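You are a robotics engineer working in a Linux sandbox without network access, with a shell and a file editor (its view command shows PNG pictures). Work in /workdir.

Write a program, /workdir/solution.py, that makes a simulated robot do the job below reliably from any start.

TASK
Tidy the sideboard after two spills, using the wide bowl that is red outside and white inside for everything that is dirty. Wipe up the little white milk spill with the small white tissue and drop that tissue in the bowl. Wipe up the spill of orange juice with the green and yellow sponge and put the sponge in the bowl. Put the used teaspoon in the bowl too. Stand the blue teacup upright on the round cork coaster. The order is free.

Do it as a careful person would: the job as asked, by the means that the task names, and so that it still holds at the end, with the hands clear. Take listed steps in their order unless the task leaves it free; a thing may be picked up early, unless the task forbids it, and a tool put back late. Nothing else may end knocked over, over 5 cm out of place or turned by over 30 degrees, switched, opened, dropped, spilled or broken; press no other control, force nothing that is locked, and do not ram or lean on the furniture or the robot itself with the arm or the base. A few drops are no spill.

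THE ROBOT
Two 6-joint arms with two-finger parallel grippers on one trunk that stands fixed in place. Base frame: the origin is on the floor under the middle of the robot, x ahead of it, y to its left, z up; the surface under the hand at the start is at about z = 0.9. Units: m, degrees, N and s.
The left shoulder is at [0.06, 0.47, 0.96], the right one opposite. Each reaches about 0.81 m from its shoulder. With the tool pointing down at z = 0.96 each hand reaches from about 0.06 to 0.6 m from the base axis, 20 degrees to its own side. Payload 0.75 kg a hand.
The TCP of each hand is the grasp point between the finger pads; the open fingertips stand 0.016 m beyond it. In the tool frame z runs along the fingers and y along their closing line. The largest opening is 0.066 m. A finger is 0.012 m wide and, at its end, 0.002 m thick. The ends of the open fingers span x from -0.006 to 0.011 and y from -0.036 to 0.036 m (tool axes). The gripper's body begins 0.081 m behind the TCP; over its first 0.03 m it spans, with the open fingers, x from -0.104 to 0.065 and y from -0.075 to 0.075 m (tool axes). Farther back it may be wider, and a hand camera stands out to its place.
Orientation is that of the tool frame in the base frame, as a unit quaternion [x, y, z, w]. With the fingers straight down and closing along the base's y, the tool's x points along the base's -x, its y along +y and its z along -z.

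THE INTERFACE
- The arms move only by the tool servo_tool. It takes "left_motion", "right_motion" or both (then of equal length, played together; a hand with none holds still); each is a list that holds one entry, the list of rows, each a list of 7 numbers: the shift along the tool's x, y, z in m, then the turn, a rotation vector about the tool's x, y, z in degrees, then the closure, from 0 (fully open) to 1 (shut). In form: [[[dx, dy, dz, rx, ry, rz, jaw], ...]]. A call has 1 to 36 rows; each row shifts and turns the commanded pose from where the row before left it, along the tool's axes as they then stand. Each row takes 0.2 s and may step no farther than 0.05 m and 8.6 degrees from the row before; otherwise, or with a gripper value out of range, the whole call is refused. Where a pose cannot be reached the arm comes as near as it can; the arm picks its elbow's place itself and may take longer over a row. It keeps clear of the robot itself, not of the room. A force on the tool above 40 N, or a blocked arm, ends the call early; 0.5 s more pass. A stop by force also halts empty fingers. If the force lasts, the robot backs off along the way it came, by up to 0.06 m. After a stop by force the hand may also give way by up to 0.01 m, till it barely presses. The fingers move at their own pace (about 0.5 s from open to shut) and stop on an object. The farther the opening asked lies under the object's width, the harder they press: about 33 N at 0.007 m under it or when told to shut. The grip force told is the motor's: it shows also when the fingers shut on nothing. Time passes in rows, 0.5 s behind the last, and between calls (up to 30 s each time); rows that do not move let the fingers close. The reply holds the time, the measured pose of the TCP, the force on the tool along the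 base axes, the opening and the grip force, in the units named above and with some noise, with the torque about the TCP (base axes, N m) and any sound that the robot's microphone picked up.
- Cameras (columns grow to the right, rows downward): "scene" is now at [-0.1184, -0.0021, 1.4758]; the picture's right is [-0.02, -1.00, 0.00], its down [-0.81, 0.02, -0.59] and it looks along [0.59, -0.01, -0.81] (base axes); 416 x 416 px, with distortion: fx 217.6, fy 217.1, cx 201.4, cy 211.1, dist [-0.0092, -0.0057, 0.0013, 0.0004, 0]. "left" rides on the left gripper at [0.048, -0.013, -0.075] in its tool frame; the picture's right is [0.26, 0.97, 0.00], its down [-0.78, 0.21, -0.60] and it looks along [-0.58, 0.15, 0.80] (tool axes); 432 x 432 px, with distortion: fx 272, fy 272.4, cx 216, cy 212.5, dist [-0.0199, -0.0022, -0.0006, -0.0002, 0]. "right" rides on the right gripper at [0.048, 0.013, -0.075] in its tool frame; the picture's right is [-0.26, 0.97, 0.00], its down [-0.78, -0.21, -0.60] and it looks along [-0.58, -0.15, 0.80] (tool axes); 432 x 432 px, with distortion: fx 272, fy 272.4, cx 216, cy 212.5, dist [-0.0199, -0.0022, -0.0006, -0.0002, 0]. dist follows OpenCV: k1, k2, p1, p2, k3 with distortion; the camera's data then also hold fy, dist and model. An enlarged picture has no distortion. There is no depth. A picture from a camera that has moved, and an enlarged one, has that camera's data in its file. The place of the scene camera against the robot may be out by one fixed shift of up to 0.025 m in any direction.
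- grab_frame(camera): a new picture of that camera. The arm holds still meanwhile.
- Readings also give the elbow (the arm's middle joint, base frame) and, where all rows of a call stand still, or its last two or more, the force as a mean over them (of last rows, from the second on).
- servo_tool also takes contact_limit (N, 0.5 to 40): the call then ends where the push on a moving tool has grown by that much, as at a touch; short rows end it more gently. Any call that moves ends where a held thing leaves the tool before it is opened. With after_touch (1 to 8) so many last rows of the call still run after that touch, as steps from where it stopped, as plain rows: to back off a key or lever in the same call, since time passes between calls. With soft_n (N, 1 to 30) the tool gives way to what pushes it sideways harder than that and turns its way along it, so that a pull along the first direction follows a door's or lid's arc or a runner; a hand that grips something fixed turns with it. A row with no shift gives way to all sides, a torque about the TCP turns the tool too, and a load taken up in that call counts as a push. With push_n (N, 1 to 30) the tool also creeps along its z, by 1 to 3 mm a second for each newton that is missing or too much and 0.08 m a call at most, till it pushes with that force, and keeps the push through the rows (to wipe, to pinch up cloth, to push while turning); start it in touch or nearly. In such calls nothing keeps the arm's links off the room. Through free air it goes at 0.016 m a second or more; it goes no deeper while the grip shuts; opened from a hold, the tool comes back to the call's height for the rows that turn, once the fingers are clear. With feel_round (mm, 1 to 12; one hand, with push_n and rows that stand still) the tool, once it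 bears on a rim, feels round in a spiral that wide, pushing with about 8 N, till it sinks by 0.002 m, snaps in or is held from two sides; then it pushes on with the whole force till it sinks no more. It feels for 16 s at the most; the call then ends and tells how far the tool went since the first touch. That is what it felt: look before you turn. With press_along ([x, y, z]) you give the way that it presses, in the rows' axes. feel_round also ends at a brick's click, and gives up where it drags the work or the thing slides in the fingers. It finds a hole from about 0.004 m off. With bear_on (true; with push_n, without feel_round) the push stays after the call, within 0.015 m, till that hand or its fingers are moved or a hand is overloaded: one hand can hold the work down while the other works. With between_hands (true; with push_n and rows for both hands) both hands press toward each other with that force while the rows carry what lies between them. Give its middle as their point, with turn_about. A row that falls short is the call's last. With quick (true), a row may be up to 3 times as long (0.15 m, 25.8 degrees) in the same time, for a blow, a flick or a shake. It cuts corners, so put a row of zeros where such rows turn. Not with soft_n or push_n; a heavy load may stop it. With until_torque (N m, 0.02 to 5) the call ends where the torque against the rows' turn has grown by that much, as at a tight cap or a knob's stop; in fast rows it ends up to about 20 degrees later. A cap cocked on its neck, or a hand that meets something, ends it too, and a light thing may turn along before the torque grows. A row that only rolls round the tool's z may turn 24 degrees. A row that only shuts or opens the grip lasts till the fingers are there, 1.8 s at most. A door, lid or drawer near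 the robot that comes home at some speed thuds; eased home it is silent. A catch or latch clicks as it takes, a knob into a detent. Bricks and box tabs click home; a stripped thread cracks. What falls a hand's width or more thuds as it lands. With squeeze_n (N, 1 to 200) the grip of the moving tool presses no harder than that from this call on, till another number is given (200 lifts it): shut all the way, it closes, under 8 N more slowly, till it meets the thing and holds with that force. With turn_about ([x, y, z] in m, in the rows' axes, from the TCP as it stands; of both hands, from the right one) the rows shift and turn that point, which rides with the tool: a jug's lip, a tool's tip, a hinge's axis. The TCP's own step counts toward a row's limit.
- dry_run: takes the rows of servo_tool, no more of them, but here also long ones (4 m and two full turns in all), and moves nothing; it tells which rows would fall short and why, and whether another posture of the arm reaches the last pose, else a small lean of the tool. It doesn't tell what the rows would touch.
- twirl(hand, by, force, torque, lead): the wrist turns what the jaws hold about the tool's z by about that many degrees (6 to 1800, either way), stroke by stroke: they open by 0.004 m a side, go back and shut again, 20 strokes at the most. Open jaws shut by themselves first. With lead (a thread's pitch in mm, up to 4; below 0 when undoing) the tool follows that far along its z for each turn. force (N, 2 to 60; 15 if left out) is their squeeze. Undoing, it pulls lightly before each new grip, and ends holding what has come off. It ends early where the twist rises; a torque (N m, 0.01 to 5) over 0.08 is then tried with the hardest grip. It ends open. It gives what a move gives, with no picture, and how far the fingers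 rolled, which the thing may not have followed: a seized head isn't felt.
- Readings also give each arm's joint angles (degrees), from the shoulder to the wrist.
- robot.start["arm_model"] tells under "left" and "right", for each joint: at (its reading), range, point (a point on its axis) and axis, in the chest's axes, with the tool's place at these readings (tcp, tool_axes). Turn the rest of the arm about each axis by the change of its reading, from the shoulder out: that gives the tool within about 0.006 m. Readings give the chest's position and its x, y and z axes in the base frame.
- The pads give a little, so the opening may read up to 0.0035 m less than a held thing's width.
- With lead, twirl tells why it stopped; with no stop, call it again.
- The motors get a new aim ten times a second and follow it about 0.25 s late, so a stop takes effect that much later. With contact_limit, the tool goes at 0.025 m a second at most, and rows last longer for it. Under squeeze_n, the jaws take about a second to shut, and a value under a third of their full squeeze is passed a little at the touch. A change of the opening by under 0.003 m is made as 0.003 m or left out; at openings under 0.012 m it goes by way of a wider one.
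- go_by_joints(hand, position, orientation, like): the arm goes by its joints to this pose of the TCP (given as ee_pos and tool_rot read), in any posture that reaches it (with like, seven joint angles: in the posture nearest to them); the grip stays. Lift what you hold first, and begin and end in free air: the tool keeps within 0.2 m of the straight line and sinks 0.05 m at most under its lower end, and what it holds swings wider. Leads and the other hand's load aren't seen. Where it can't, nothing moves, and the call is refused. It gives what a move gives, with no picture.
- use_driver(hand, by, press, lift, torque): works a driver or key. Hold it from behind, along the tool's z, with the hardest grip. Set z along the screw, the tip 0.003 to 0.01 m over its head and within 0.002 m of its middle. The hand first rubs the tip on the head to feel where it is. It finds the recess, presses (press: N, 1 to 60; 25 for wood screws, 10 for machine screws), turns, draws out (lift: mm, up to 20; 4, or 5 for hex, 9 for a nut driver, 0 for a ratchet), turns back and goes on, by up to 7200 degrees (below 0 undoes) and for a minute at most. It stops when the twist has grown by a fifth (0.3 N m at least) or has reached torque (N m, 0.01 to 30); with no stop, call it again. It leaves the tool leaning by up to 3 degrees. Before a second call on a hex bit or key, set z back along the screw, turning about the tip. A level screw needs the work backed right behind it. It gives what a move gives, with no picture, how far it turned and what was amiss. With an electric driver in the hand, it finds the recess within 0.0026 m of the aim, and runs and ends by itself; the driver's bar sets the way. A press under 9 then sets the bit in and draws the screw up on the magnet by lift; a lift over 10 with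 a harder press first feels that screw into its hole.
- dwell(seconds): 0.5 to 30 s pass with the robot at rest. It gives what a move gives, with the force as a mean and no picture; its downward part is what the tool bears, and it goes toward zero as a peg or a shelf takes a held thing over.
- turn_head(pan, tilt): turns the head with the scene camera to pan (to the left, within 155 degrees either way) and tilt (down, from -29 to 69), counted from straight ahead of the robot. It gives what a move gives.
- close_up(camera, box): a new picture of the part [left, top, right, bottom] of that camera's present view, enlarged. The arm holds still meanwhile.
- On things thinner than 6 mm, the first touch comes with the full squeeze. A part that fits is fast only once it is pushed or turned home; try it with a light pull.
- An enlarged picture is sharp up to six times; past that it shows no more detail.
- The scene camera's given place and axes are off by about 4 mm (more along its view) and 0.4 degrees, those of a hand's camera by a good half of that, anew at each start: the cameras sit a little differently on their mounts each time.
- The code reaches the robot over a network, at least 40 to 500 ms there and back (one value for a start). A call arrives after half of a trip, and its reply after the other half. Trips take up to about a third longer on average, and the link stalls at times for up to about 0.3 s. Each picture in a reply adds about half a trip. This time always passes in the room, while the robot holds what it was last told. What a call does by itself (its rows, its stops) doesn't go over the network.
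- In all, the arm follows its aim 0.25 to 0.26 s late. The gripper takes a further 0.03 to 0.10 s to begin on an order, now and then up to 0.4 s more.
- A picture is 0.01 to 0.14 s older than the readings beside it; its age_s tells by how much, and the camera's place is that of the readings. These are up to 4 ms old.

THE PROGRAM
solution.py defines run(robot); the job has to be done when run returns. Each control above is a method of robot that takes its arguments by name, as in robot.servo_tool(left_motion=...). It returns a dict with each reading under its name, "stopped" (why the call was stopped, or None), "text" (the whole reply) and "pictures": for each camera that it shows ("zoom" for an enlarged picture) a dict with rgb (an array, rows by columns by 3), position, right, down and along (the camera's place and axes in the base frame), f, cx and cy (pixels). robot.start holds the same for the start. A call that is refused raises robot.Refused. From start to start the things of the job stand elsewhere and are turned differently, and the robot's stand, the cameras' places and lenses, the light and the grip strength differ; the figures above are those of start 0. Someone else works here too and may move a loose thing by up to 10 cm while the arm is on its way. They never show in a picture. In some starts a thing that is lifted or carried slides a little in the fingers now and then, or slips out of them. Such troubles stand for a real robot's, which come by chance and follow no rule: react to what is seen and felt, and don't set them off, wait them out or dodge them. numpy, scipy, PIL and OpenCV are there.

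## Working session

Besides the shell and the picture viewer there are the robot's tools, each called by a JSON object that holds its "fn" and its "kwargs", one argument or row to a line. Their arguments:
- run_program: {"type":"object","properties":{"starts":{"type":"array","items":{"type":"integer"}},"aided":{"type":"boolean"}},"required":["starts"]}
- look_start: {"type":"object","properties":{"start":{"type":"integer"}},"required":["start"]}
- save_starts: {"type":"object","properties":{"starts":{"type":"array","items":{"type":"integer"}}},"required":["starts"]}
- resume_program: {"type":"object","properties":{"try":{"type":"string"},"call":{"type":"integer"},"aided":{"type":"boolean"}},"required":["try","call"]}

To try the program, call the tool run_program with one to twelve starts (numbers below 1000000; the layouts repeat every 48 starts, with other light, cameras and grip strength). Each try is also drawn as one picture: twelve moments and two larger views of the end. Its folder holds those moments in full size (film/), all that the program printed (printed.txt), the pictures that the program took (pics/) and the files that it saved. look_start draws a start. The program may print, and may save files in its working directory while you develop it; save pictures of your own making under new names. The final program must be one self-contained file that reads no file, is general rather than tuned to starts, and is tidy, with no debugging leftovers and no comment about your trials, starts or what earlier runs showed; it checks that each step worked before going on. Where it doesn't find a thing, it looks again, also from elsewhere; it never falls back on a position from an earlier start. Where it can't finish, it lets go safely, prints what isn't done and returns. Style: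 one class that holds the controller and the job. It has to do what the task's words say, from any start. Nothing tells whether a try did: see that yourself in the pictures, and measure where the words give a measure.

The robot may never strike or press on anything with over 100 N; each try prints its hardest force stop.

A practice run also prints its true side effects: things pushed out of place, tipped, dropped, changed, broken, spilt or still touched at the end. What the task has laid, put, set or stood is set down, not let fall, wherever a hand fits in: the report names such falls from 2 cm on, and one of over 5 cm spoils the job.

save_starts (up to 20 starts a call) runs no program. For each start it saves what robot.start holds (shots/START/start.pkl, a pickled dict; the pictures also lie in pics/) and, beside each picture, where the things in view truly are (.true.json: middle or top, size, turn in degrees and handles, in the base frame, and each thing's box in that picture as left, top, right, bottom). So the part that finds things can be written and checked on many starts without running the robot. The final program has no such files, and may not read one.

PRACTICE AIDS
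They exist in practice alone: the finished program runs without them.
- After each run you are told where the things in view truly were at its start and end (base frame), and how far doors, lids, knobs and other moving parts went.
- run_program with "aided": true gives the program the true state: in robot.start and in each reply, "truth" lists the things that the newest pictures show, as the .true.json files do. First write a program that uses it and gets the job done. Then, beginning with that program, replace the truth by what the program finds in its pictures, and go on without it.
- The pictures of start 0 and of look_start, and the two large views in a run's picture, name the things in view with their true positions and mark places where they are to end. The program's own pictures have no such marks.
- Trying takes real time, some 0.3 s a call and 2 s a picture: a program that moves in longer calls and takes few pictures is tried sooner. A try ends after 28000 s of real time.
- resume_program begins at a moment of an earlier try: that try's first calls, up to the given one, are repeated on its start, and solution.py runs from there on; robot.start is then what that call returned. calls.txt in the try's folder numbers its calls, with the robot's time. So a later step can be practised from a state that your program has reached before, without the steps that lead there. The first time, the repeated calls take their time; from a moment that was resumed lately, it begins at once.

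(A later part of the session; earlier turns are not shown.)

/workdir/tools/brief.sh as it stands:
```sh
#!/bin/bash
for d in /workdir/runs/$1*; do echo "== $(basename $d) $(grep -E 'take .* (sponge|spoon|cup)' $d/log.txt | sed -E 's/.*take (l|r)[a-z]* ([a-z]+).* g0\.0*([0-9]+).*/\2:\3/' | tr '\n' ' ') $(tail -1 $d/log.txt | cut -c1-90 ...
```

{"fn": "run_program", "kwargs": {
  "starts": [144,146,148,152,156,160,162,166,170,174,177,179],
  "aided": true
}}

```text
start 144: the program ran to its end; ended at 403 s after 309 calls; force stops 0; side effects: none; picture: runs/033_start144/film.png
truly, at the start (base frame, m): small tissue middle [0.409, -0.133, 0.905], its own corners [[0.348, -0.113, 0.9], [0.39, -0.201, 0.9], [0.475, -0.163, 0.906], [0.429, -0.067, 0.9]], 92% lying open; noodle bowl middle [0.344, 0.038, 0.942], turned 87.0 degrees; teaspoon middle [0.536, 0.386, 0.907], turned -96.0 degrees; sponge middle [0.336, 0.201, 0.916]; teacup middle [0.3, -0.286, 0.931], turned -30.0 degrees; coaster top [0.545, 0.035, 0.906], turned -52.0 degrees; spare vacuum jug middle [0.595, -0.455, 1.067], turned 107.0 degrees; purple towel middle [0.578, -0.618, 1.111], its own corners [[0.589, -0.356, 0.903], [0.48, -0.931, 0.906], [0.689, -0.972, 1.101], [0.701, -0.31, 1.101]], 24% lying open; spare vacuum jug middle [0.595, -0.63, 1.067], turned 107.0 degrees; coaster middle [0.545, 0.035, 0.903], turned -52.0 degrees; spare vacuum jug middle [0.594, -0.805, 1.055], turned 107.0 degrees
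truly, at the end (base frame, m): small tissue middle [0.345, 0.036, 0.926], its own corners [[0.326, 0.036, 0.908], [0.327, 0.019, 0.941], [0.376, 0.031, 0.947], [0.347, 0.059, 0.908]], 22% lying open; noodle bowl middle [0.344, 0.038, 0.942], turned 87.0 degrees; teaspoon middle [0.338, 0.009, 0.947], turned 62.0 degrees; sponge middle [0.346, 0.041, 0.956]; teacup middle [0.558, 0.033, 0.937], turned -3.0 degrees; coaster top [0.545, 0.036, 0.906], turned -52.0 degrees; water jug lid middle [0.552, 0.57, 1.226], turned to -0.0 degrees (shut 0.0, open 80.0); water jug middle [0.532, 0.574, 1.058], turned -11.0 degrees; purple towel middle [0.578, -0.618, 1.111], its own corners [[0.589, -0.356, 0.903], [0.48, -0.931, 0.906], [0.689, -0.972, 1.101], [0.701, -0.31, 1.101]], 24% lying open; spare vacuum jug middle [0.595, -0.63, 1.067], turned 107.0 degrees
truly, parts that move: water jug lid turns from 0 (shut) to 80 (open) degrees: -0 at the start, -0 to -0 on the way, -0 at the end; jug end drawer slides from 0 (shut) to 268 (open) mm: 0 at the start, 0 to 0 on the way, 0 at the end; centre drawer slides from 0 (shut) to 268 (open) mm: 0 at the start, 0 to 0 on the way, 0 at the end; towel end drawer slides from 0 (shut) to 268 (open) mm: 0 at the start, 0 to 0 on the way, 0 at the end

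start 146: the program ran to its end; ended at 436 s after 325 calls; force stops 0; side effects: none; picture: runs/033_start146/film.png
truly, at the start (base frame, m): small tissue middle [0.409, -0.083, 0.905], its own corners [[0.348, -0.063, 0.9], [0.39, -0.151, 0.9], [0.475, -0.113, 0.906], [0.429, -0.017, 0.9]], 92% lying open; noodle bowl middle [0.37, 0.09, 0.942], turned -90.0 degrees; teaspoon middle [0.422, 0.249, 0.907], turned -159.0 degrees; sponge middle [0.279, 0.252, 0.916]; teacup middle [0.324, -0.213, 0.931], turned -16.0 degrees; coaster top [0.612, 0.156, 0.906], turned -77.0 degrees; purple towel middle [0.578, -0.568, 1.111], its own corners [[0.589, -0.306, 0.903], [0.48, -0.881, 0.906], [0.689, -0.922, 1.101], [0.701, -0.26, 1.101]], 24% lying open; spare vacuum jug middle [0.595, -0.405, 1.067], turned 107.0 degrees; spare vacuum jug middle [0.595, -0.58, 1.067], turned 107.0 degrees; spare vacuum jug middle [0.594, -0.755, 1.055], turned 107.0 degrees; coaster middle [0.612, 0.156, 0.903], turned -77.0 degrees
truly, at the end (base frame, m): small tissue middle [0.36, 0.067, 0.926], its own corners [[0.361, 0.085, 0.941], [0.337, 0.075, 0.916], [0.356, 0.04, 0.934], [0.383, 0.063, 0.924]], 15% lying open; noodle bowl middle [0.37, 0.09, 0.942], turned -90.0 degrees; teaspoon middle [0.341, 0.088, 0.948], turned 1.0 degrees; sponge middle [0.373, 0.096, 0.958]; teacup middle [0.615, 0.163, 0.937], turned 65.0 degrees; water jug lid middle [0.552, 0.62, 1.226], turned to -0.0 degrees (shut 0.0, open 80.0); water jug middle [0.532, 0.624, 1.058], turned -11.0 degrees; purple towel middle [0.578, -0.568, 1.111], its own corners [[0.589, -0.306, 0.903], [0.48, -0.881, 0.906], [0.689, -0.922, 1.101], [0.701, -0.26, 1.101]], 24% lying open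; spare vacuum jug middle [0.595, -0.58, 1.067], turned 107.0 degrees; spare vacuum jug middle [0.594, -0.755, 1.055], turned 107.0 degrees
truly, parts that move: water jug lid turns from 0 (shut) to 80 (open) degrees: -0 at the start, -0 to -0 on the way, -0 at the end; jug end drawer slides from 0 (shut) to 268 (open) mm: 0 at the start, 0 to 0 on the way, 0 at the end; centre drawer slides from 0 (shut) to 268 (open) mm: 0 at the start, 0 to 0 on the way, 0 at the end

start 148: the program ran to its end; ended at 533 s after 365 calls; force stops 0; side effects: none; picture: runs/033_start148/film.png
truly, at the start (base frame, m): small tissue middle [0.409, -0.083, 0.905], its own corners [[0.348, -0.063, 0.9], [0.39, -0.151, 0.9], [0.475, -0.113, 0.906], [0.429, -0.017, 0.9]], 92% lying open; noodle bowl middle [0.414, 0.12, 0.942], turned 179.0 degrees; teaspoon middle [0.506, 0.408, 0.907], turned 180.0 degrees; sponge middle [0.288, 0.275, 0.916]; teacup middle [0.355, -0.223, 0.931], turned 48.0 degrees; coaster top [0.602, 0.206, 0.906], turned -72.0 degrees; purple towel middle [0.578, -0.568, 1.111], its own corners [[0.589, -0.306, 0.903], [0.48, -0.881, 0.906], [0.689, -0.922, 1.101], [0.701, -0.26, 1.101]], 24% lying open; spare vacuum jug middle [0.595, -0.405, 1.067], turned 107.0 degrees; spare vacuum jug middle [0.595, -0.58, 1.067], turned 107.0 degrees; spare vacuum jug middle [0.594, -0.755, 1.055], turned 107.0 degrees; coaster middle [0.602, 0.206, 0.903], turned -72.0 degrees; water jug middle [0.532, 0.624, 1.058], turned -11.0 degrees
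truly, at the end (base frame, m): small tissue middle [0.389, 0.104, 0.924], its own corners [[0.392, 0.103, 0.924], [0.416, 0.081, 0.92], [0.39, 0.118, 0.924], [0.381, 0.132, 0.925]], 17% lying open; noodle bowl middle [0.403, 0.112, 0.942], turned -166.0 degrees; teaspoon middle [0.43, 0.106, 0.947], turned 166.0 degrees; sponge middle [0.401, 0.119, 0.959]; teacup middle [0.598, 0.219, 0.937], turned 78.0 degrees; water jug lid middle [0.552, 0.62, 1.226], turned to -0.0 degrees (shut 0.0, open 80.0); water jug middle [0.532, 0.624, 1.058], turned -11.0 degrees; purple towel middle [0.578, -0.568, 1.111], its own corners [[0.589, -0.306, 0.903], [0.48, -0.881, 0.906], [0.689, -0.922, 1.101], [0.701, -0.26, 1.101]], 24% lying open; spare vacuum jug middle [0.595, -0.58, 1.067], turned 107.0 degrees; spare vacuum jug middle [0.594, -0.755, 1.055], turned 107.0 degrees
truly, parts that move: water jug lid turns from 0 (shut) to 80 (open) degrees: -0 at the start, -0 to -0 on the way, -0 at the end; jug end drawer slides from 0 (shut) to 268 (open) mm: 0 at the start, 0 to 0 on the way, 0 at the end; centre drawer slides from 0 (shut) to 268 (open) mm: 0 at the start, 0 to 0 on the way, 0 at the end; towel end drawer slides from 0 (shut) to 268 (open) mm: 0 at the start, 0 to 0 on the way, 0 at the end

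start 152: the program ran to its end; ended at 439 s after 318 calls; force stops 0; side effects: none; picture: runs/033_start152/film.png
truly, at the start (base frame, m): small tissue middle [0.409, -0.083, 0.905], its own corners [[0.348, -0.063, 0.9], [0.39, -0.151, 0.9], [0.475, -0.113, 0.906], [0.429, -0.017, 0.9]], 92% lying open; noodle bowl middle [0.37, 0.09, 0.942], turned -90.0 degrees; teaspoon middle [0.444, 0.446, 0.907], turned -84.0 degrees; sponge middle [0.35, 0.262, 0.916]; teacup middle [0.35, -0.227, 0.931], turned -119.0 degrees; coaster top [0.602, 0.109, 0.906], turned 95.0 degrees; purple towel middle [0.578, -0.568, 1.111], its own corners [[0.589, -0.306, 0.903], [0.48, -0.881, 0.906], [0.689, -0.922, 1.101], [0.701, -0.26, 1.101]], 24% lying open; spare vacuum jug middle [0.595, -0.405, 1.067], turned 107.0 degrees; spare vacuum jug middle [0.595, -0.58, 1.067], turned 107.0 degrees; spare vacuum jug middle [0.594, -0.755, 1.055], turned 107.0 degrees; coaster middle [0.602, 0.109, 0.903], turned 95.0 degrees
truly, at the end (base frame, m): small tissue middle [0.355, 0.082, 0.924], its own corners [[0.342, 0.072, 0.912], [0.379, 0.062, 0.926], [0.386, 0.083, 0.949], [0.361, 0.102, 0.93]], 19% lying open; noodle bowl middle [0.37, 0.09, 0.942], turned -90.0 degrees; teaspoon middle [0.395, 0.078, 0.947], turned 150.0 degrees; sponge middle [0.363, 0.099, 0.965]; teacup middle [0.597, 0.099, 0.937], turned -93.0 degrees; water jug lid middle [0.552, 0.62, 1.226], turned to -0.0 degrees (shut 0.0, open 80.0); water jug middle [0.532, 0.624, 1.058], turned -11.0 degrees; purple towel middle [0.578, -0.568, 1.111], its own corners [[0.589, -0.306, 0.903], [0.48, -0.881, 0.906], [0.689, -0.922, 1.101], [0.701, -0.26, 1.101]], 24% lying open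; spare vacuum jug middle [0.594, -0.755, 1.055], turned 107.0 degrees; spare vacuum jug middle [0.595, -0.58, 1.067], turned 107.0 degrees
truly, parts that move: water jug lid turns from 0 (shut) to 80 (open) degrees: -0 at the start, -0 to -0 on the way, -0 at the end; jug end drawer slides from 0 (shut) to 268 (open) mm: 0 at the start, 0 to 0 on the way, 0 at the end; centre drawer slides from 0 (shut) to 268 (open) mm: 0 at the start, 0 to 0 on the way, 0 at the end; towel end drawer slides from 0 (shut) to 268 (open) mm: 0 at the start, 0 to 0 on the way, 0 at the end

start 156: the program ran to its end; ended at 382 s after 298 calls; force stops 0; side effects: none; picture: runs/033_start156/film.png
truly, at the start (base frame, m): small tissue middle [0.409, -0.133, 0.905], its own corners [[0.348, -0.113, 0.9], [0.39, -0.201, 0.9], [0.475, -0.163, 0.906], [0.429, -0.067, 0.9]], 92% lying open; noodle bowl middle [0.37, 0.04, 0.942], turned -90.0 degrees; teaspoon middle [0.568, 0.352, 0.907], turned -98.0 degrees; sponge middle [0.339, 0.209, 0.916]; teacup middle [0.284, -0.148, 0.931], turned 97.0 degrees; coaster top [0.561, 0.074, 0.906], turned -112.0 degrees; spare vacuum jug middle [0.595, -0.455, 1.067], turned 107.0 degrees; purple towel middle [0.578, -0.618, 1.111], its own corners [[0.589, -0.356, 0.903], [0.48, -0.931, 0.906], [0.689, -0.972, 1.101], [0.701, -0.31, 1.101]], 24% lying open; spare vacuum jug middle [0.595, -0.63, 1.067], turned 107.0 degrees; coaster middle [0.561, 0.074, 0.903], turned -112.0 degrees; spare vacuum jug middle [0.594, -0.805, 1.055], turned 107.0 degrees
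truly, at the end (base frame, m): small tissue middle [0.344, 0.053, 0.929], its own corners [[0.339, 0.046, 0.908], [0.348, 0.039, 0.935], [0.367, 0.071, 0.91], [0.338, 0.066, 0.922]], 13% lying open; noodle bowl middle [0.37, 0.04, 0.942], turned -90.0 degrees; teaspoon middle [0.329, 0.023, 0.953], turned 50.0 degrees; sponge middle [0.362, 0.042, 0.951]; teacup middle [0.556, 0.081, 0.937], turned 85.0 degrees; water jug lid middle [0.552, 0.57, 1.226], turned to -0.0 degrees (shut 0.0, open 80.0); water jug middle [0.532, 0.574, 1.058], turned -11.0 degrees; purple towel middle [0.578, -0.618, 1.111], its own corners [[0.589, -0.356, 0.903], [0.48, -0.931, 0.906], [0.689, -0.972, 1.101], [0.701, -0.31, 1.101]], 24% lying open; spare vacuum jug middle [0.595, -0.63, 1.067], turned 107.0 degrees
truly, parts that move: water jug lid turns from 0 (shut) to 80 (open) degrees: -0 at the start, -0 to -0 on the way, -0 at the end; jug end drawer slides from 0 (shut) to 268 (open) mm: 0 at the start, 0 to 0 on the way, 0 at the end; centre drawer slides from 0 (shut) to 268 (open) mm: 0 at the start, 0 to 0 on the way, 0 at the end

start 160: the program ran to its end; ended at 439 s after 323 calls; force stops 0; side effects: none; picture: runs/033_start160/film.png
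truly, at the start (base frame, m): small tissue middle [0.409, -0.083, 0.905], its own corners [[0.348, -0.063, 0.9], [0.39, -0.151, 0.9], [0.475, -0.113, 0.906], [0.429, -0.017, 0.9]], 92% lying open; noodle bowl middle [0.37, 0.09, 0.942], turned -90.0 degrees; teaspoon middle [0.585, 0.382, 0.907], turned 130.0 degrees; sponge middle [0.264, 0.26, 0.916]; teacup middle [0.355, -0.245, 0.931], turned -77.0 degrees; coaster top [0.553, 0.14, 0.906], turned 90.0 degrees; purple towel middle [0.578, -0.568, 1.111], its own corners [[0.589, -0.306, 0.903], [0.48, -0.881, 0.906], [0.689, -0.922, 1.101], [0.701, -0.26, 1.101]], 24% lying open; spare vacuum jug middle [0.595, -0.405, 1.067], turned 107.0 degrees; spare vacuum jug middle [0.595, -0.58, 1.067], turned 107.0 degrees; coaster middle [0.553, 0.14, 0.903], turned 90.0 degrees; spare vacuum jug middle [0.594, -0.755, 1.055], turned 107.0 degrees
truly, at the end (base frame, m): small tissue middle [0.365, 0.075, 0.925], its own corners [[0.376, 0.071, 0.908], [0.373, 0.054, 0.916], [0.396, 0.095, 0.926], [0.36, 0.114, 0.921]], 16% lying open; noodle bowl middle [0.369, 0.09, 0.942], turned -89.0 degrees; teaspoon middle [0.397, 0.095, 0.947], turned -171.0 degrees; sponge middle [0.364, 0.086, 0.958]; teacup middle [0.553, 0.131, 0.937], turned -79.0 degrees; water jug lid middle [0.552, 0.62, 1.226], turned to -0.0 degrees (shut 0.0, open 80.0); water jug middle [0.532, 0.624, 1.058], turned -11.0 degrees; purple towel middle [0.578, -0.568, 1.111], its own corners [[0.589, -0.306, 0.903], [0.48, -0.881, 0.906], [0.689, -0.922, 1.101], [0.701, -0.26, 1.101]], 24% lying open; spare vacuum jug middle [0.595, -0.58, 1.067], turned 107.0 degrees; spare vacuum jug middle [0.594, -0.755, 1.055], turned 107.0 degrees
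truly, parts that move: water jug lid turns from 0 (shut) to 80 (open) degrees: -0 at the start, -0 to -0 on the way, -0 at the end; jug end drawer slides from 0 (shut) to 268 (open) mm: 0 at the start, 0 to 0 on the way, 0 at the end; centre drawer slides from 0 (shut) to 268 (open) mm: 0 at the start, 0 to 0 on the way, 0 at the end

start 162: the program ran to its end; ended at 525 s after 331 calls; force stops 0; side effects: none; picture: runs/033_start162/film.png
truly, at the start (base frame, m): small tissue middle [0.409, -0.083, 0.905], its own corners [[0.348, -0.063, 0.9], [0.39, -0.151, 0.9], [0.475, -0.113, 0.906], [0.429, -0.017, 0.9]], 92% lying open; noodle bowl middle [0.334, 0.081, 0.942], turned 89.0 degrees; teaspoon middle [0.491, 0.414, 0.907], turned 67.0 degrees; sponge middle [0.295, 0.262, 0.916]; teacup middle [0.381, -0.23, 0.931], turned 13.0 degrees; coaster top [0.529, 0.125, 0.906], turned -33.0 degrees; purple towel middle [0.578, -0.568, 1.111], its own corners [[0.589, -0.306, 0.903], [0.48, -0.881, 0.906], [0.689, -0.922, 1.101], [0.701, -0.26, 1.101]], 24% lying open; spare vacuum jug middle [0.595, -0.405, 1.067], turned 107.0 degrees; spare vacuum jug middle [0.595, -0.58, 1.067], turned 107.0 degrees; coaster middle [0.529, 0.125, 0.903], turned -33.0 degrees; spare vacuum jug middle [0.594, -0.755, 1.055], turned 107.0 degrees; water jug middle [0.532, 0.624, 1.058], turned -11.0 degrees
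truly, at the end (base frame, m): small tissue middle [0.347, 0.067, 0.921], its own corners [[0.355, 0.073, 0.908], [0.358, 0.086, 0.931], [0.355, 0.079, 0.929], [0.301, 0.079, 0.914]], 22% lying open; noodle bowl middle [0.336, 0.083, 0.942], turned 92.0 degrees; teaspoon middle [0.365, 0.088, 0.945], turned -179.0 degrees; sponge middle [0.338, 0.08, 0.953]; teacup middle [0.538, 0.126, 0.937], turned 12.0 degrees; water jug lid middle [0.552, 0.62, 1.226], turned to -0.0 degrees (shut 0.0, open 80.0); water jug middle [0.532, 0.624, 1.058], turned -11.0 degrees; purple towel middle [0.578, -0.568, 1.111], its own corners [[0.589, -0.306, 0.903], [0.48, -0.881, 0.906], [0.689, -0.922, 1.101], [0.701, -0.26, 1.101]], 24% lying open; spare vacuum jug middle [0.594, -0.755, 1.055], turned 107.0 degrees; spare vacuum jug middle [0.595, -0.58, 1.067], turned 107.0 degrees
truly, parts that move: water jug lid turns from 0 (shut) to 80 (open) degrees: -0 at the start, -0 to -0 on the way, -0 at the end; jug end drawer slides from 0 (shut) to 268 (open) mm: 0 at the start, 0 to 0 on the way, 0 at the end; centre drawer slides from 0 (shut) to 268 (open) mm: 0 at the start, 0 to 0 on the way, 0 at the end

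start 166: the program ran to its end; ended at 901 s after 552 calls; force stops 1, the hardest at 40 N; side effects: none; picture: runs/033_start166/film.png
truly, at the start (base frame, m): small tissue middle [0.409, -0.283, 0.905], its own corners [[0.348, -0.263, 0.9], [0.39, -0.351, 0.9], [0.475, -0.313, 0.906], [0.429, -0.217, 0.9]], 92% lying open; noodle bowl middle [0.37, -0.115, 0.942], turned 178.0 degrees; teaspoon middle [0.571, 0.066, 0.907], turned 68.0 degrees; sponge middle [0.319, 0.058, 0.916]; teacup middle [0.277, -0.393, 0.931], turned 113.0 degrees; water jug middle [0.533, 0.423, 1.058], turned -11.0 degrees; coaster middle [0.539, -0.096, 0.903], turned -94.0 degrees; centre drawer middle [0.404, -0.289, 0.748], slid to 0.0 (shut 0.0, open 0.268)
truly, at the end (base frame, m): noodle bowl middle [0.362, -0.117, 0.942], turned 165.0 degrees; teaspoon middle [0.576, 0.08, 0.907], turned 63.0 degrees; sponge middle [0.363, -0.123, 0.948]; teacup middle [0.53, -0.086, 0.937], turned 123.0 degrees; purple towel middle [0.577, -0.768, 1.111], its own corners [[0.589, -0.506, 0.903], [0.48, -1.081, 0.906], [0.689, -1.122, 1.101], [0.701, -0.46, 1.101]], 24% lying open; water jug lid middle [0.552, 0.42, 1.226], turned to -0.0 degrees (shut 0.0, open 80.0)
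truly, parts that move: centre drawer slides from 0 (shut) to 268 (open) mm: 0 at the start, 0 to 0 on the way, 0 at the end; jug end drawer slides from 0 (shut) to 268 (open) mm: 0 at the start, 0 to 0 on the way, 0 at the end; water jug lid turns from 0 (shut) to 80 (open) degrees: -0 at the start, -0 to -0 on the way, -0 at the end
Not done: the spoon is not in its place, as the jaws have no firm hold of the spoon.

start 170: the program ran to its end; ended at 550 s after 327 calls; force stops 0; side effects: none; picture: runs/033_start170/film.png
truly, at the start (base frame, m): small tissue middle [0.409, -0.133, 0.905], its own corners [[0.348, -0.113, 0.9], [0.39, -0.201, 0.9], [0.475, -0.163, 0.906], [0.429, -0.067, 0.9]], 92% lying open; noodle bowl middle [0.37, 0.04, 0.942], turned -90.0 degrees; teaspoon middle [0.585, 0.329, 0.907], turned 45.0 degrees; sponge middle [0.297, 0.215, 0.916]; teacup middle [0.321, -0.266, 0.931], turned 15.0 degrees; coaster top [0.595, 0.129, 0.906], turned 67.0 degrees; spare vacuum jug middle [0.595, -0.455, 1.067], turned 107.0 degrees; purple towel middle [0.578, -0.618, 1.111], its own corners [[0.589, -0.356, 0.903], [0.48, -0.931, 0.906], [0.689, -0.972, 1.101], [0.701, -0.31, 1.101]], 24% lying open; spare vacuum jug middle [0.595, -0.63, 1.067], turned 107.0 degrees; coaster middle [0.595, 0.129, 0.903], turned 67.0 degrees; spare vacuum jug middle [0.594, -0.805, 1.055], turned 107.0 degrees
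truly, at the end (base frame, m): noodle bowl middle [0.366, 0.042, 0.942], turned -97.0 degrees; teaspoon middle [0.385, 0.021, 0.947], turned 115.0 degrees; sponge middle [0.365, 0.05, 0.956]; teacup middle [0.593, 0.143, 0.937], turned 73.0 degrees; water jug lid middle [0.552, 0.57, 1.226], turned to -0.0 degrees (shut 0.0, open 80.0); water jug middle [0.532, 0.574, 1.058], turned -11.0 degrees; purple towel middle [0.578, -0.618, 1.111], its own corners [[0.589, -0.356, 0.903], [0.48, -0.931, 0.906], [0.689, -0.972, 1.101], [0.701, -0.31, 1.101]], 24% lying open; spare vacuum jug middle [0.595, -0.63, 1.067], turned 107.0 degrees
truly, parts that move: water jug lid turns from 0 (shut) to 80 (open) degrees: -0 at the start, -0 to -0 on the way, -0 at the end; jug end drawer slides from 0 (shut) to 268 (open) mm: 0 at the start, 0 to 0 on the way, 0 at the end; centre drawer slides from 0 (shut) to 268 (open) mm: 0 at the start, 0 to 0 on the way, 0 at the end; towel end drawer slides from 0 (shut) to 268 (open) mm: 0 at the start, 0 to 0 on the way, 0 at the end

start 174: the program ran to its end; ended at 403 s after 322 calls; force stops 0; side effects: none; picture: runs/033_start174/film.png
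truly, at the start (base frame, m): small tissue middle [0.409, -0.083, 0.905], its own corners [[0.348, -0.063, 0.9], [0.39, -0.151, 0.9], [0.475, -0.113, 0.906], [0.429, -0.017, 0.9]], 92% lying open; noodle bowl middle [0.37, 0.09, 0.942], turned -90.0 degrees; teaspoon middle [0.576, 0.283, 0.907], turned 18.0 degrees; sponge middle [0.301, 0.242, 0.916]; teacup middle [0.358, -0.234, 0.931], turned -34.0 degrees; coaster top [0.566, 0.088, 0.906], turned 111.0 degrees; purple towel middle [0.578, -0.568, 1.111], its own corners [[0.589, -0.306, 0.903], [0.48, -0.881, 0.906], [0.689, -0.922, 1.101], [0.701, -0.26, 1.101]], 24% lying open; spare vacuum jug middle [0.595, -0.405, 1.067], turned 107.0 degrees; spare vacuum jug middle [0.595, -0.58, 1.067], turned 107.0 degrees; coaster middle [0.566, 0.088, 0.903], turned 111.0 degrees; spare vacuum jug middle [0.594, -0.755, 1.055], turned 107.0 degrees
truly, at the end (base frame, m): small tissue middle [0.364, 0.069, 0.915], its own corners [[0.345, 0.094, 0.917], [0.346, 0.059, 0.939], [0.377, 0.055, 0.926], [0.375, 0.091, 0.926]], 20% lying open; noodle bowl middle [0.37, 0.09, 0.942], turned -90.0 degrees; teaspoon middle [0.368, 0.128, 0.951], turned -92.0 degrees; sponge middle [0.381, 0.093, 0.954]; teacup middle [0.573, 0.079, 0.937], turned -39.0 degrees; water jug lid middle [0.552, 0.62, 1.226], turned to -0.0 degrees (shut 0.0, open 80.0); water jug middle [0.532, 0.624, 1.058], turned -11.0 degrees; purple towel middle [0.578, -0.568, 1.111], its own corners [[0.589, -0.306, 0.903], [0.48, -0.881, 0.906], [0.689, -0.922, 1.101], [0.701, -0.26, 1.101]], 24% lying open; spare vacuum jug middle [0.595, -0.58, 1.067], turned 107.0 degrees; spare vacuum jug middle [0.594, -0.755, 1.055], turned 107.0 degrees
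truly, parts that move: water jug lid turns from 0 (shut) to 80 (open) degrees: -0 at the start, -0 to -0 on the way, -0 at the end; jug end drawer slides from 0 (shut) to 268 (open) mm: 0 at the start, 0 to 0 on the way, 0 at the end; centre drawer slides from 0 (shut) to 268 (open) mm: 0 at the start, 0 to 0 on the way, 0 at the end

start 177: the program ran to its end; ended at 474 s after 326 calls; force stops 0; side effects: none; picture: runs/033_start177/film.png
truly, at the start (base frame, m): small tissue middle [0.409, -0.133, 0.905], its own corners [[0.348, -0.113, 0.9], [0.39, -0.201, 0.9], [0.475, -0.163, 0.906], [0.429, -0.067, 0.9]], 92% lying open; noodle bowl middle [0.37, 0.04, 0.942], turned -90.0 degrees; teaspoon middle [0.541, 0.373, 0.907], turned 59.0 degrees; sponge middle [0.311, 0.201, 0.916]; teacup middle [0.292, -0.255, 0.931], turned 3.0 degrees; coaster top [0.555, 0.182, 0.906], turned -75.0 degrees; spare vacuum jug middle [0.595, -0.455, 1.067], turned 107.0 degrees; purple towel middle [0.578, -0.618, 1.111], its own corners [[0.589, -0.356, 0.903], [0.48, -0.931, 0.906], [0.689, -0.972, 1.101], [0.701, -0.31, 1.101]], 24% lying open; spare vacuum jug middle [0.595, -0.63, 1.067], turned 107.0 degrees; coaster middle [0.555, 0.182, 0.903], turned -75.0 degrees; water jug lid middle [0.552, 0.57, 1.226], turned to -0.0 degrees (shut 0.0, open 80.0)
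truly, at the end (base frame, m): noodle bowl middle [0.37, 0.04, 0.942], turned -90.0 degrees; teaspoon middle [0.397, 0.025, 0.948], turned 150.0 degrees; sponge middle [0.365, 0.042, 0.957]; teacup middle [0.559, 0.193, 0.937], turned 44.0 degrees; water jug lid middle [0.552, 0.57, 1.226], turned to -0.0 degrees (shut 0.0, open 80.0); water jug middle [0.532, 0.574, 1.058], turned -11.0 degrees; purple towel middle [0.578, -0.618, 1.111], its own corners [[0.589, -0.356, 0.903], [0.48, -0.931, 0.906], [0.689, -0.972, 1.101], [0.701, -0.31, 1.101]], 24% lying open; spare vacuum jug middle [0.595, -0.63, 1.067], turned 107.0 degrees
truly, parts that move: water jug lid turns from 0 (shut) to 80 (open) degrees: -0 at the start, -0 to -0 on the way, -0 at the end; jug end drawer slides from 0 (shut) to 268 (open) mm: 0 at the start, 0 to 0 on the way, 0 at the end; centre drawer slides from 0 (shut) to 268 (open) mm: 0 at the start, 0 to 0 on the way, 0 at the end; towel end drawer slides from 0 (shut) to 268 (open) mm: 0 at the start, 0 to 0 on the way, 0 at the end

start 179: the program ran to its end; ended at 474 s after 320 calls; force stops 0; side effects: none; picture: runs/033_start179/film.png
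truly, at the start (base frame, m): small tissue middle [0.409, -0.083, 0.905], its own corners [[0.348, -0.063, 0.9], [0.39, -0.151, 0.9], [0.475, -0.113, 0.906], [0.429, -0.017, 0.9]], 92% lying open; noodle bowl middle [0.348, 0.09, 0.942], turned 92.0 degrees; teaspoon middle [0.503, 0.358, 0.907], turned 90.0 degrees; sponge middle [0.307, 0.255, 0.916]; teacup middle [0.282, -0.224, 0.931], turned -70.0 degrees; coaster top [0.564, 0.125, 0.906], turned -79.0 degrees; purple towel middle [0.578, -0.568, 1.111], its own corners [[0.589, -0.306, 0.903], [0.48, -0.881, 0.906], [0.689, -0.922, 1.101], [0.701, -0.26, 1.101]], 24% lying open; spare vacuum jug middle [0.595, -0.405, 1.067], turned 107.0 degrees; spare vacuum jug middle [0.595, -0.58, 1.067], turned 107.0 degrees; spare vacuum jug middle [0.594, -0.755, 1.055], turned 107.0 degrees; coaster middle [0.564, 0.125, 0.903], turned -79.0 degrees
truly, at the end (base frame, m): small tissue middle [0.366, 0.071, 0.927], its own corners [[0.343, 0.078, 0.942], [0.381, 0.056, 0.928], [0.384, 0.069, 0.931], [0.385, 0.108, 0.923]], 22% lying open; noodle bowl middle [0.348, 0.09, 0.942], turned 92.0 degrees; teaspoon middle [0.321, 0.091, 0.947], turned -2.0 degrees; sponge middle [0.347, 0.095, 0.956]; teacup middle [0.572, 0.12, 0.937], turned -49.0 degrees; water jug lid middle [0.552, 0.62, 1.226], turned to -0.0 degrees (shut 0.0, open 80.0); water jug middle [0.532, 0.624, 1.058], turned -11.0 degrees; purple towel middle [0.578, -0.568, 1.111], its own corners [[0.589, -0.306, 0.903], [0.48, -0.881, 0.906], [0.689, -0.922, 1.101], [0.701, -0.26, 1.101]], 24% lying open; spare vacuum jug middle [0.595, -0.58, 1.067], turned 107.0 degrees; spare vacuum jug middle [0.594, -0.755, 1.055], turned 107.0 degrees
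truly, parts that move: water jug lid turns from 0 (shut) to 80 (open) degrees: -0 at the start, -0 to -0 on the way, -0 at the end; jug end drawer slides from 0 (shut) to 268 (open) mm: 0 at the start, 0 to 0 on the way, 0 at the end; centre drawer slides from 0 (shut) to 268 (open) mm: 0 at the start, 0 to 0 on the way, 0 at the end
```

```bash
cd /workdir && tools/brief.sh 033; grep -h clinging runs/033*/log.txt | awk '{print $NF}' | tr '\n' ' '
```

```text
== 033_start144 spoon:50 sponge:86 cup:76  done ['spoon', 'tissue', 'sponge', 'cup'] ['juice', 'milk'] cpu 43
 101.6 #87 !! take: RuntimeError('the jaws have no firm hold of the spoon')
== 033_start146 spoon:56 sponge:84 cup:35 cup:63  done ['spoon', 'tissue', 'sponge', 'cup'] ['juice', 'milk'] cpu 46
== 033_start148 spoon:56 sponge:85 cup:37 cup:30  done ['spoon', 'tissue', 'sponge', 'cup'] ['juice', 'milk'] cpu 51
== 033_start152 spoon:57 sponge:87 cup:24 cup:48  done ['spoon', 'tissue', 'sponge', 'cup'] ['juice', 'milk'] cpu 47
== 033_start156 spoon:18 sponge:86 cup:57  done ['spoon', 'tissue', 'sponge', 'cup'] ['juice', 'milk'] cpu 38
== 033_start160 spoon:63 sponge:95 cup:38 cup:59  done ['spoon', 'tissue', 'sponge', 'cup'] ['juice', 'milk'] cpu 47
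== 033_start162 spoon:55 sponge:94 cup:31 cup:35  done ['spoon', 'tissue', 'sponge', 'cup'] ['juice', 'milk'] cpu 48
 110.2 #76 in_place  -> False spoon
== 033_start166 sponge:83 cup:52  done ['tissue', 'sponge', 'cup'] ['juice', 'milk'] cpu 81
   stop: stopped in row 1 (left hand): the force on the tool passed its limit at 40 N (the readings are from after the stop); the commanded pose is now the measured one |
 132.5 #88 !! take: RuntimeError('the jaws have no firm hold of the spoon')
 178.4 #115 !! take: RuntimeError('the jaws have no firm hold of the spoon')
 206.8 #130 in_place  -> False spoon
 254.6 #159 !! take: RuntimeError('the jaws have no firm hold of the spoon')
 629.0 #387 !! take: RuntimeError('the jaws have no firm hold of the spoon')
 680.3 #419 !! take: RuntimeError('the jaws have no firm hold of the spoon')
 732.1 #451 !! take: RuntimeError('the jaws have no firm hold of the spoon')
 782.2 #481 !! take: RuntimeError('the jaws have no firm hold of the spoon')
 835.7 #513 !! take: RuntimeError('the jaws have no firm hold of the spoon')
 889.3 #546 !! take: RuntimeError('the jaws have no firm hold of the spoon')
== 033_start170 spoon:53 sponge:80 cup:24 cup:53  done ['spoon', 'tissue', 'sponge', 'cup'] ['juice', 'milk'] cpu 47
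== 033_start174 spoon:50 sponge:78 cup:25 cup:62  done ['spoon', 'tissue', 'sponge', 'cup'] ['juice', 'milk'] cpu 45
== 033_start177 spoon:54 sponge:96 cup:32 cup:64  done ['spoon', 'tissue', 'sponge', 'cup'] ['juice', 'milk'] cpu 50
== 033_start179 spoon:56 sponge:93 cup:34 cup:34  done ['spoon', 'tissue', 'sponge', 'cup'] ['juice', 'milk'] cpu 47
39.0 -18.0 329.0 524.0 123.0 -414.0 -8.0 -98.0 72.0 151.0 -83.0 -64.0 -35.0 24.0 
```

```bash
cd /workdir && grep -c clinging runs/033*/log.txt | tr '\n' ' '; echo; grep -vE "survey|compare|map_room" runs/033_start166/log.txt | sed -n 1,75p | cut -c1-230
```

```text
runs/033_start144/log.txt:1 runs/033_start146/log.txt:1 runs/033_start148/log.txt:3 runs/033_start152/log.txt:1 runs/033_start156/log.txt:1 runs/033_start160/log.txt:1 runs/033_start162/log.txt:1 runs/033_start166/log.txt:1 runs/033_start170/log.txt:1 runs/033_start174/log.txt:1 runs/033_start177/log.txt:1 runs/033_start179/log.txt:1 
  16.4 #14 overview  -> spoon[0.582 0.06  1.117] tissue[ 0.422 -0.303] milk[ 0.529 -0.264]13 juice[0.35  0.162]25
  26.1 #15 travel left [0.271 0.134 1.113 h-58 r0 l0] ->  @[0.269 0.139 1.110 h-58 r1 l-0] g0.0660 F[ -7.  13. -11.]
  33.2 #21 travel left [0.331 0.094 1.130 h-87 r8 l16] ->  @[0.328 0.096 1.127 h-87 r8 l15] g0.0660 F[-10.  12.  -9.]
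  41.6 #27 travel left [0.169 0.121 1.147 h-13 r-6 l6] ->  @[0.172 0.116 1.137 h-13 r-4 l6] g0.0660 F[  5. -15.   9.]
  48.4 #33 travel left [0.260 -0.004 1.076 h-37 r-8 l16] ->  @[0.258 0.000 1.071 h-37 r-6 l16] g0.0660 F[-8. 16. -7.]
  59.1 #39 travel left [0.170 0.660 1.160 h60 r0 l0] ->  @[0.170 0.661 1.158 h59 r-1 l-0] g0.0660 F[ -3.  -8. -11.]
  63.0 #40 travel right [0.183 -0.429 1.113 h18 r0 l0] ->  @[0.185 -0.429 1.112 h18 r0 l-0] g0.0660 F[8. 1. 7.]
  71.2 #46 travel right [0.306 -0.277 1.159 h74 r-4 l8] ->  @[0.305 -0.282 1.160 h74 r-4 l8] g0.0660 F[-8. -6. -9.]
  80.6 #52 travel right [0.165 -0.339 1.165 h-28 r0 l0] ->  @[0.166 -0.338 1.163 h-27 r0 l0] g0.0660 F[5. 6. 7.]
  88.3 #58 travel right [0.277 -0.155 1.113 h24 r0 l0] ->  @[0.276 -0.162 1.112 h24 r0 l-0] g0.0660 F[ -8. -11.  -6.]
  98.0 #64 travel right [0.170 -0.660 1.160 h-60 r0 l0] ->  @[0.168 -0.659 1.155 h-60 r1 l-1] g0.0660 F[ -4.   7. -11.]
  98.0 #67 overview  -> spoon[0.573 0.077 1.117] tissue[ 0.416 -0.288] milk[ 0.52 -0.25]12 juice[0.343 0.174]25
 107.3 #68 travel left [0.528 0.091 1.034 h19 r-12 l40] ->  @[0.523 0.092 1.029 h19 r-11 l40] g0.0660 F[-14.  16.  -6.]
 115.0 #74 travel left [0.559 0.067 0.974 h10 r-12 l40] (spoon) ->  @[0.555 0.068 0.968 h10 r-11 l40] g0.0611 F[-17.  16.  -3.]
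 116.4 #76 in_place  -> True spoon
 116.4 #76 reach_for spoon  -> {side=left end=1 opening=0.061 pose=[0.559 0.067 0.924 h10 r-12 l40] costs=(41.159, 16.419)} cpu3.8
 119.8 #78 line left [0.559 0.067 0.943 h10 r-12 l40] 0.010 ->  @[0.561 0.065 0.944 h10 r-13 l40] g0.0611 F[ 2. -3.  6.]
 127.9 #85 descend left [0.559 0.067 0.924 h10 r-12 l40] ->  @[0.560 0.068 0.927 h9 r-12 l40] g0.0605 F[-10.  12.   1.]
 127.9 #85 touch left [0.559 0.067 0.924 h10 r-12 l40] ->  @[0.560 0.068 0.925 h9 r-12 l40] g0.0605 F[-10.  12.   1.] level -0.0020
 129.3 #86 line left [0.560 0.068 0.909 h9 r-12 l40] ->  @[0.560 0.068 0.925 h9 r-12 l41] g0.0616 F[ 1. -7. 18.]
   stop: stopped in row 1 (left hand): the force on the tool passed its limit at 40 N (the readings are from after the stop); the commanded pose is now the measured one | ['stopped in row 1 (left hand): the force on the tool passe
 132.5 #88 !! take: RuntimeError('the jaws have no firm hold of the spoon')
 137.1 #90 lift left 0.090 ->  @[0.528 0.092 1.022 h9 r-12 l41] g0.0400 F[ 17. -17.   1.]
 137.1 #90 let_go left 0.040 ->  @[0.528 0.092 1.022 h9 r-12 l41] g0.0400 F[ 17. -17.   1.]
 137.1 #90 recover  -> 
 142.4 #91 travel left [0.170 0.660 1.160 h60 r0 l0] ->  @[0.171 0.664 1.164 h59 r-3 l0] g0.0400 F[ -3.  -8. -11.]
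 142.4 #94 overview  -> spoon[0.581 0.082 1.012] tissue[ 0.416 -0.288] milk[ 0.52  -0.249]12 juice[0.341 0.172]29
 151.6 #95 travel left [0.534 0.096 1.029 h4 r0 l40] ->  @[0.529 0.094 1.048 h3 r0 l42] g0.0660 F[-15.  16.  -8.]
 159.7 #101 travel left [0.565 0.073 0.974 h13 r-12 l40] (spoon) ->  @[0.562 0.072 0.995 h12 r-12 l42] g0.0580 F[-18.  19.  -4.]
 161.1 #103 in_place  -> True spoon
 161.1 #103 reach_for spoon  -> {side=left end=1 opening=0.058 pose=[0.565 0.073 0.924 h13 r-12 l40] costs=(36.772, 16.230)} cpu3.1
 165.5 #105 line left [0.565 0.073 0.943 h13 r-12 l40] 0.010 ->  @[0.568 0.073 0.957 h13 r-11 l39] g0.0580 F[  9. -11.   4.]
 173.4 #112 descend left [0.565 0.073 0.924 h13 r-12 l40] ->  @[0.562 0.075 0.937 h13 r-10 l39] g0.0580 F[-6.  7. -6.]
 173.4 #112 touch left [0.565 0.073 0.924 h13 r-12 l40] ->  @[0.562 0.075 0.927 h13 r-10 l39] g0.0580 F[-6.  7. -6.] level -0.0120
 174.8 #113 line left [0.562 0.075 0.911 h13 r-10 l39] ->  @[0.561 0.075 0.928 h13 r-10 l40] g0.0580 F[10. -9.  4.]
 178.4 #115 !! take: RuntimeError('the jaws have no firm hold of the spoon')
 183.1 #117 lift left 0.090 ->  @[0.528 0.096 1.025 h14 r-9 l39] g0.0400 F[ 17. -17.   3.]
 183.1 #117 let_go left 0.040 ->  @[0.528 0.096 1.025 h14 r-9 l39] g0.0400 F[ 17. -17.   3.]
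 183.1 #117 recover  -> 
 188.2 #118 travel left [0.170 0.660 1.160 h60 r0 l0] ->  @[0.170 0.663 1.163 h59 r-3 l1] g0.0400 F[ -2.  -8. -12.]
 188.2 #121 overview  -> spoon[0.581 0.082 1.012] tissue[ 0.416 -0.288] milk[ 0.52  -0.249]12 juice[0.341 0.172]29
 197.6 #122 travel left [0.534 0.096 1.029 h4 r0 l40] ->  @[0.528 0.096 1.047 h3 r0 l42] g0.0660 F[-15.  17.  -8.]
 205.4 #128 travel left [0.565 0.073 0.974 h13 r-12 l40] (spoon) ->  @[0.565 0.072 0.992 h12 r-12 l42] g0.0580 F[-19.  18.  -6.]
 206.8 #130 in_place  -> False spoon
 210.3 #131 lift left 0.060 ->  @[0.513 0.111 1.059 h12 r-11 l42] g0.0580 F[ 17. -17.   6.]
 215.4 #132 travel left [0.170 0.660 1.160 h60 r0 l0] ->  @[0.171 0.663 1.164 h59 r-3 l0] g0.0580 F[ -2.  -7. -11.]
 215.4 #135 overview  -> spoon[0.581 0.082 1.012] tissue[ 0.416 -0.288] milk[ 0.52  -0.249]12 juice[0.341 0.172]29
 224.4 #136 travel left [0.534 0.096 1.029 h4 r0 l40] ->  @[0.530 0.097 1.052 h4 r0 l42] g0.0660 F[-16.  18.  -8.]
 232.6 #142 travel left [0.565 0.073 0.974 h13 r-12 l40] (spoon) ->  @[0.562 0.074 0.993 h12 r-12 l42] g0.0580 F[-17.  18.  -6.]
 234.0 #144 in_place  -> True spoon
 234.0 #144 reach_for spoon  -> {side=left end=1 opening=0.058 pose=[0.565 0.073 0.924 h13 r-12 l40] costs=(36.633, 16.190)} cpu7.2
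 238.2 #146 line left [0.565 0.073 0.943 h13 r-12 l40] 0.010 ->  @[0.566 0.070 0.953 h13 r-11 l39] g0.0580 F[ 13. -16.   3.]
 249.5 #156 descend left [0.565 0.073 0.924 h13 r-12 l40] ->  @[0.564 0.074 0.919 h13 r-12 l40] g0.0580 F[-7.  9. -5.]
 249.5 #156 touch left [0.565 0.073 0.924 h13 r-12 l40] ->  @[0.564 0.074 0.925 h13 r-12 l40] g0.0580 F[-7.  9. -5.] level -0.0062
 250.8 #157 line left [0.564 0.074 0.909 h13 r-12 l40] ->  @[0.564 0.074 0.921 h13 r-12 l40] g0.0580 F[ 12. -12.   2.]
 254.6 #159 !! take: RuntimeError('the jaws have no firm hold of the spoon')
 259.4 #161 lift left 0.090 ->  @[0.532 0.098 1.018 h13 r-12 l40] g0.0400 F[ 16. -16.   1.]
 259.4 #161 let_go left 0.040 ->  @[0.532 0.098 1.018 h13 r-12 l40] g0.0400 F[ 16. -16.   1.]
 259.4 #161 recover  -> 
 264.7 #162 travel left [0.170 0.660 1.160 h60 r0 l0] ->  @[0.170 0.663 1.165 h59 r-3 l0] g0.0400 F[ -3.  -8. -12.]
 264.7 #165 overview  -> spoon[0.577 0.088 1.082] tissue[ 0.416 -0.288] milk[ 0.52  -0.249]12 juice[0.341 0.172]29
 272.9 #166 travel right [0.415 -0.289 1.027 h30 r0 l5] ->  @[0.407 -0.292 1.028 h30 r0 l5] g0.0660 F[-10.  -5.  -4.]
 279.6 #172 travel right [0.415 -0.289 0.967 h30 r0 l5] (tissue) ->  @[0.414 -0.288 0.972 h30 r-0 l6] g0.0500 F[ 2. -0.  5.]
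 281.1 #174 in_place  -> True tissue
 281.1 #174 reach_for tissue  -> {side=right opening=0.050 pose=[0.415 -0.289 0.917 h30 r0 l5] costs=(0.082, 0.184, 0.985)}
 283.5 #175 line right [0.415 -0.289 0.936 h30 r0 l5] 0.010 ->  @[0.414 -0.287 0.941 h30 r-0 l6] g0.0500 F[2. 1. 6.]
 291.3 #182 descend right [0.415 -0.289 0.917 h30 r0 l5] ->  @[0.413 -0.290 0.919 h30 r-0 l5] g0.0500 F[-4. -2. -0.]
 291.3 #182 touch right [0.415 -0.289 0.917 h30 r0 l5] ->  @[0.413 -0.290 0.918 h30 r-0 l5] g0.0500 F[-4. -2. -0.] level -0.0018
 292.4 #183 line right [0.413 -0.290 0.906 h30 r-0 l5] ->  @[0.413 -0.290 0.917 h30 r-0 l5] g0.0500 F[ 4.  1. 17.]
 302.5 #186 lift right 0.050 ->  @[0.412 -0.290 0.960 h30 r-0 l3] g0.0019 F[ 1.  0. -9.]
 302.5 #186 take right tissue 200 ((0.416, -0.288, 0.890, 0.040)) ->  @[0.412 -0.290 0.960 h30 r-0 l3] g0.0019 F[ 1.  0. -9.]
 305.1 #187 travel right [0.484 -0.285 0.967 h-4 r8 l13] ->  @[0.477 -0.284 0.969 h-4 r8 l13] g0.0019 F[-12.  -5.  -2.]
 308.1 #189 line right [0.484 -0.285 0.935 h-4 r8 l13] 0.010 ->  @[0.491 -0.283 0.943 h-5 r8 l14] g0.0019 F[3. 0. 6.]
 316.9 #197 descend right [0.484 -0.285 0.917 h-4 r8 l13] ->  @[0.482 -0.286 0.919 h-4 r7 l13] g0.0019 F[-5. -2. -1.]
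 319.6 #198 line right [0.561 -0.248 0.917 h-4 r8 l13] 0.010 ->  @[0.556 -0.248 0.920 h-4 r7 l12] g0.0019 F[-17.  -7.  -2.]
```

```bash
cd /workdir && for d in runs/02[2-8]* runs/033*; do grep -E "reach_for spoon|take .* spoon|!! take.*spoon" $d/log.txt | sed -E 's/.*opening=([0-9.]+) pose=(\[[^]]*\]) costs=\(([0-9.]+).*/\1 \2 \3/; s/.*!! take.*/FAIL/; s/.*take .* g0\.0*([0-9]+).*/ok\1/' | tr '\n' ' ' | cut -c1-200 | sed "s|^|$(basename $d) |"; echo; done | grep -v '^$' | awk '$9>6 || /FAIL/'; grep -A3 -E "^(86|113|157) " runs/033_start166/moves.txt | cut -c1-150
```

```text
023_start49 0.042 [0.571 0.364 0.917 h130 r0 l-10] 0.122 FAIL 0.042 [0.573 0.368 0.917 h-22 r0 l10] 0.122 ok51 
023_start73 0.042 [0.546 0.524 0.917 h138 r0 l-10] 0.122 FAIL 0.042 [0.549 0.529 0.917 h154 r0 l-10] 0.122 FAIL 0.045 [0.549 0.538 0.918 h-5 r0 l20] 1.491 ok15 
023_start76 0.058 [0.612 0.247 0.917 h-59 r0 l40] 17.371 ok20 
025_start118 0.061 [0.554 0.067 0.924 h10 r-12 l40] 39.768 FAIL 0.061 [0.556 0.061 0.924 h10 r-12 l40] 41.889 FAIL 0.061 [0.562 0.064 0.924 h8 r-12 l40] 41.470 FAIL 0.061 [0.567 0.073 0.924 h6 r-12 l40] 39.419 FAI
025_start73 0.042 [0.535 0.536 0.917 h138 r0 l-10] 0.122 FAIL 0.042 [0.470 0.542 0.917 h146 r0 l-20] 0.487 ok57 
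025_start80 0.055 [0.630 0.267 0.919 h-74 r0 l40] 16.575 ok17 
026_start118 0.061 [0.554 0.067 0.924 h10 r-12 l40] 39.830 FAIL 0.061 [0.564 0.065 0.924 h12 r-12 l40] 45.605 ok16 
026_start67 0.042 [0.551 0.361 0.916 h-154 r0 l0] 0.000 FAIL 0.051 [0.582 0.444 0.924 h51 r12 l30] 22.552 ok61 
026_start70 0.055 [0.559 0.070 0.924 h282 r12 l30] 29.933 ok17 
026_start80 0.055 [0.630 0.267 0.919 h-74 r0 l40] 16.523 ok17 
028_start124 0.058 [0.611 0.253 0.919 h-57 r0 l40] 17.371 ok17 
028_start128 0.055 [0.629 0.272 0.919 h-72 r0 l40] 13.928 ok15 
033_start144 0.048 [0.533 0.392 0.916 h-76 r0 l0] 5.787 FAIL 0.045 [0.515 0.392 0.916 h-77 r0 l0] 1.536 ok50 
033_start166 0.061 [0.559 0.067 0.924 h10 r-12 l40] 41.159 FAIL 0.058 [0.565 0.073 0.924 h13 r-12 l40] 36.772 FAIL 0.058 [0.565 0.073 0.924 h13 r-12 l40] 36.633 FAIL 0.061 [0.562 0.075 0.924 h8 r-12 l40] 38.921 FA
86 129.3 l rows 2 [0.560 0.068 0.925 h9 r-12 l41] lead [-2.  1.  0. -1.  1.  0.] F [ 1. -7. 18.] g0.0616
87 130.4 l rows 4 [0.560 0.067 0.924 h9 r-13 l41] lead [-2.  1.  0. -1.  1.  0.] F [ 5. -4. -0.] g0.0443
88 132.5 l rows 4 [0.559 0.068 0.924 h8 r-12 l41] lead [-2.  1.  0. -1.  1.  0.] F [-5.  5. -0.] g0.0000
89 134.4 l rows 4 [0.559 0.068 0.924 h9 r-13 l40] lead [-2.  1.  0. -1.  1.  0.] F [ 6. -6.  2.] g0.0400
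--
113 174.8 l rows 2 [0.561 0.075 0.928 h13 r-10 l40] lead [-3. -0.  0. -0.  1.  0.] F [10. -9.  4.] g0.0580
114 176.7 l rows 4 [0.560 0.075 0.928 h13 r-10 l40] lead [-3. -0.  0. -0.  1.  0.] F [ 1. -2.  3.] g0.0000
115 178.4 l rows 4 [0.560 0.074 0.928 h13 r-10 l40] lead [-3. -0.  0. -0.  1.  0.] F [ 1. -2.  2.] g0.0000
116 180.4 l rows 4 [0.561 0.075 0.928 h13 r-10 l40] lead [-3. -0.  0. -0.  1.  0.] F [-7. 10. -1.] g0.0400
--
157 250.8 l rows 2 [0.564 0.074 0.921 h13 r-12 l40] lead [-2.  0.  0. -1.  1.  0.] F [ 12. -12.   2.] g0.0580
158 252.9 l rows 4 [0.563 0.073 0.921 h13 r-12 l40] lead [-2.  0.  0. -1.  1.  0.] F [-0.  1. -2.] g0.0000
159 254.6 l rows 4 [0.563 0.073 0.921 h13 r-12 l40] lead [-2.  0.  0. -1.  1.  0.] F [-1.  0. -0.] g0.0000
160 256.6 l rows 4 [0.563 0.073 0.922 h13 r-12 l40] lead [-2.  0.  0. -1.  1.  0.] F [ 2. -2. -0.] g0.0400
```

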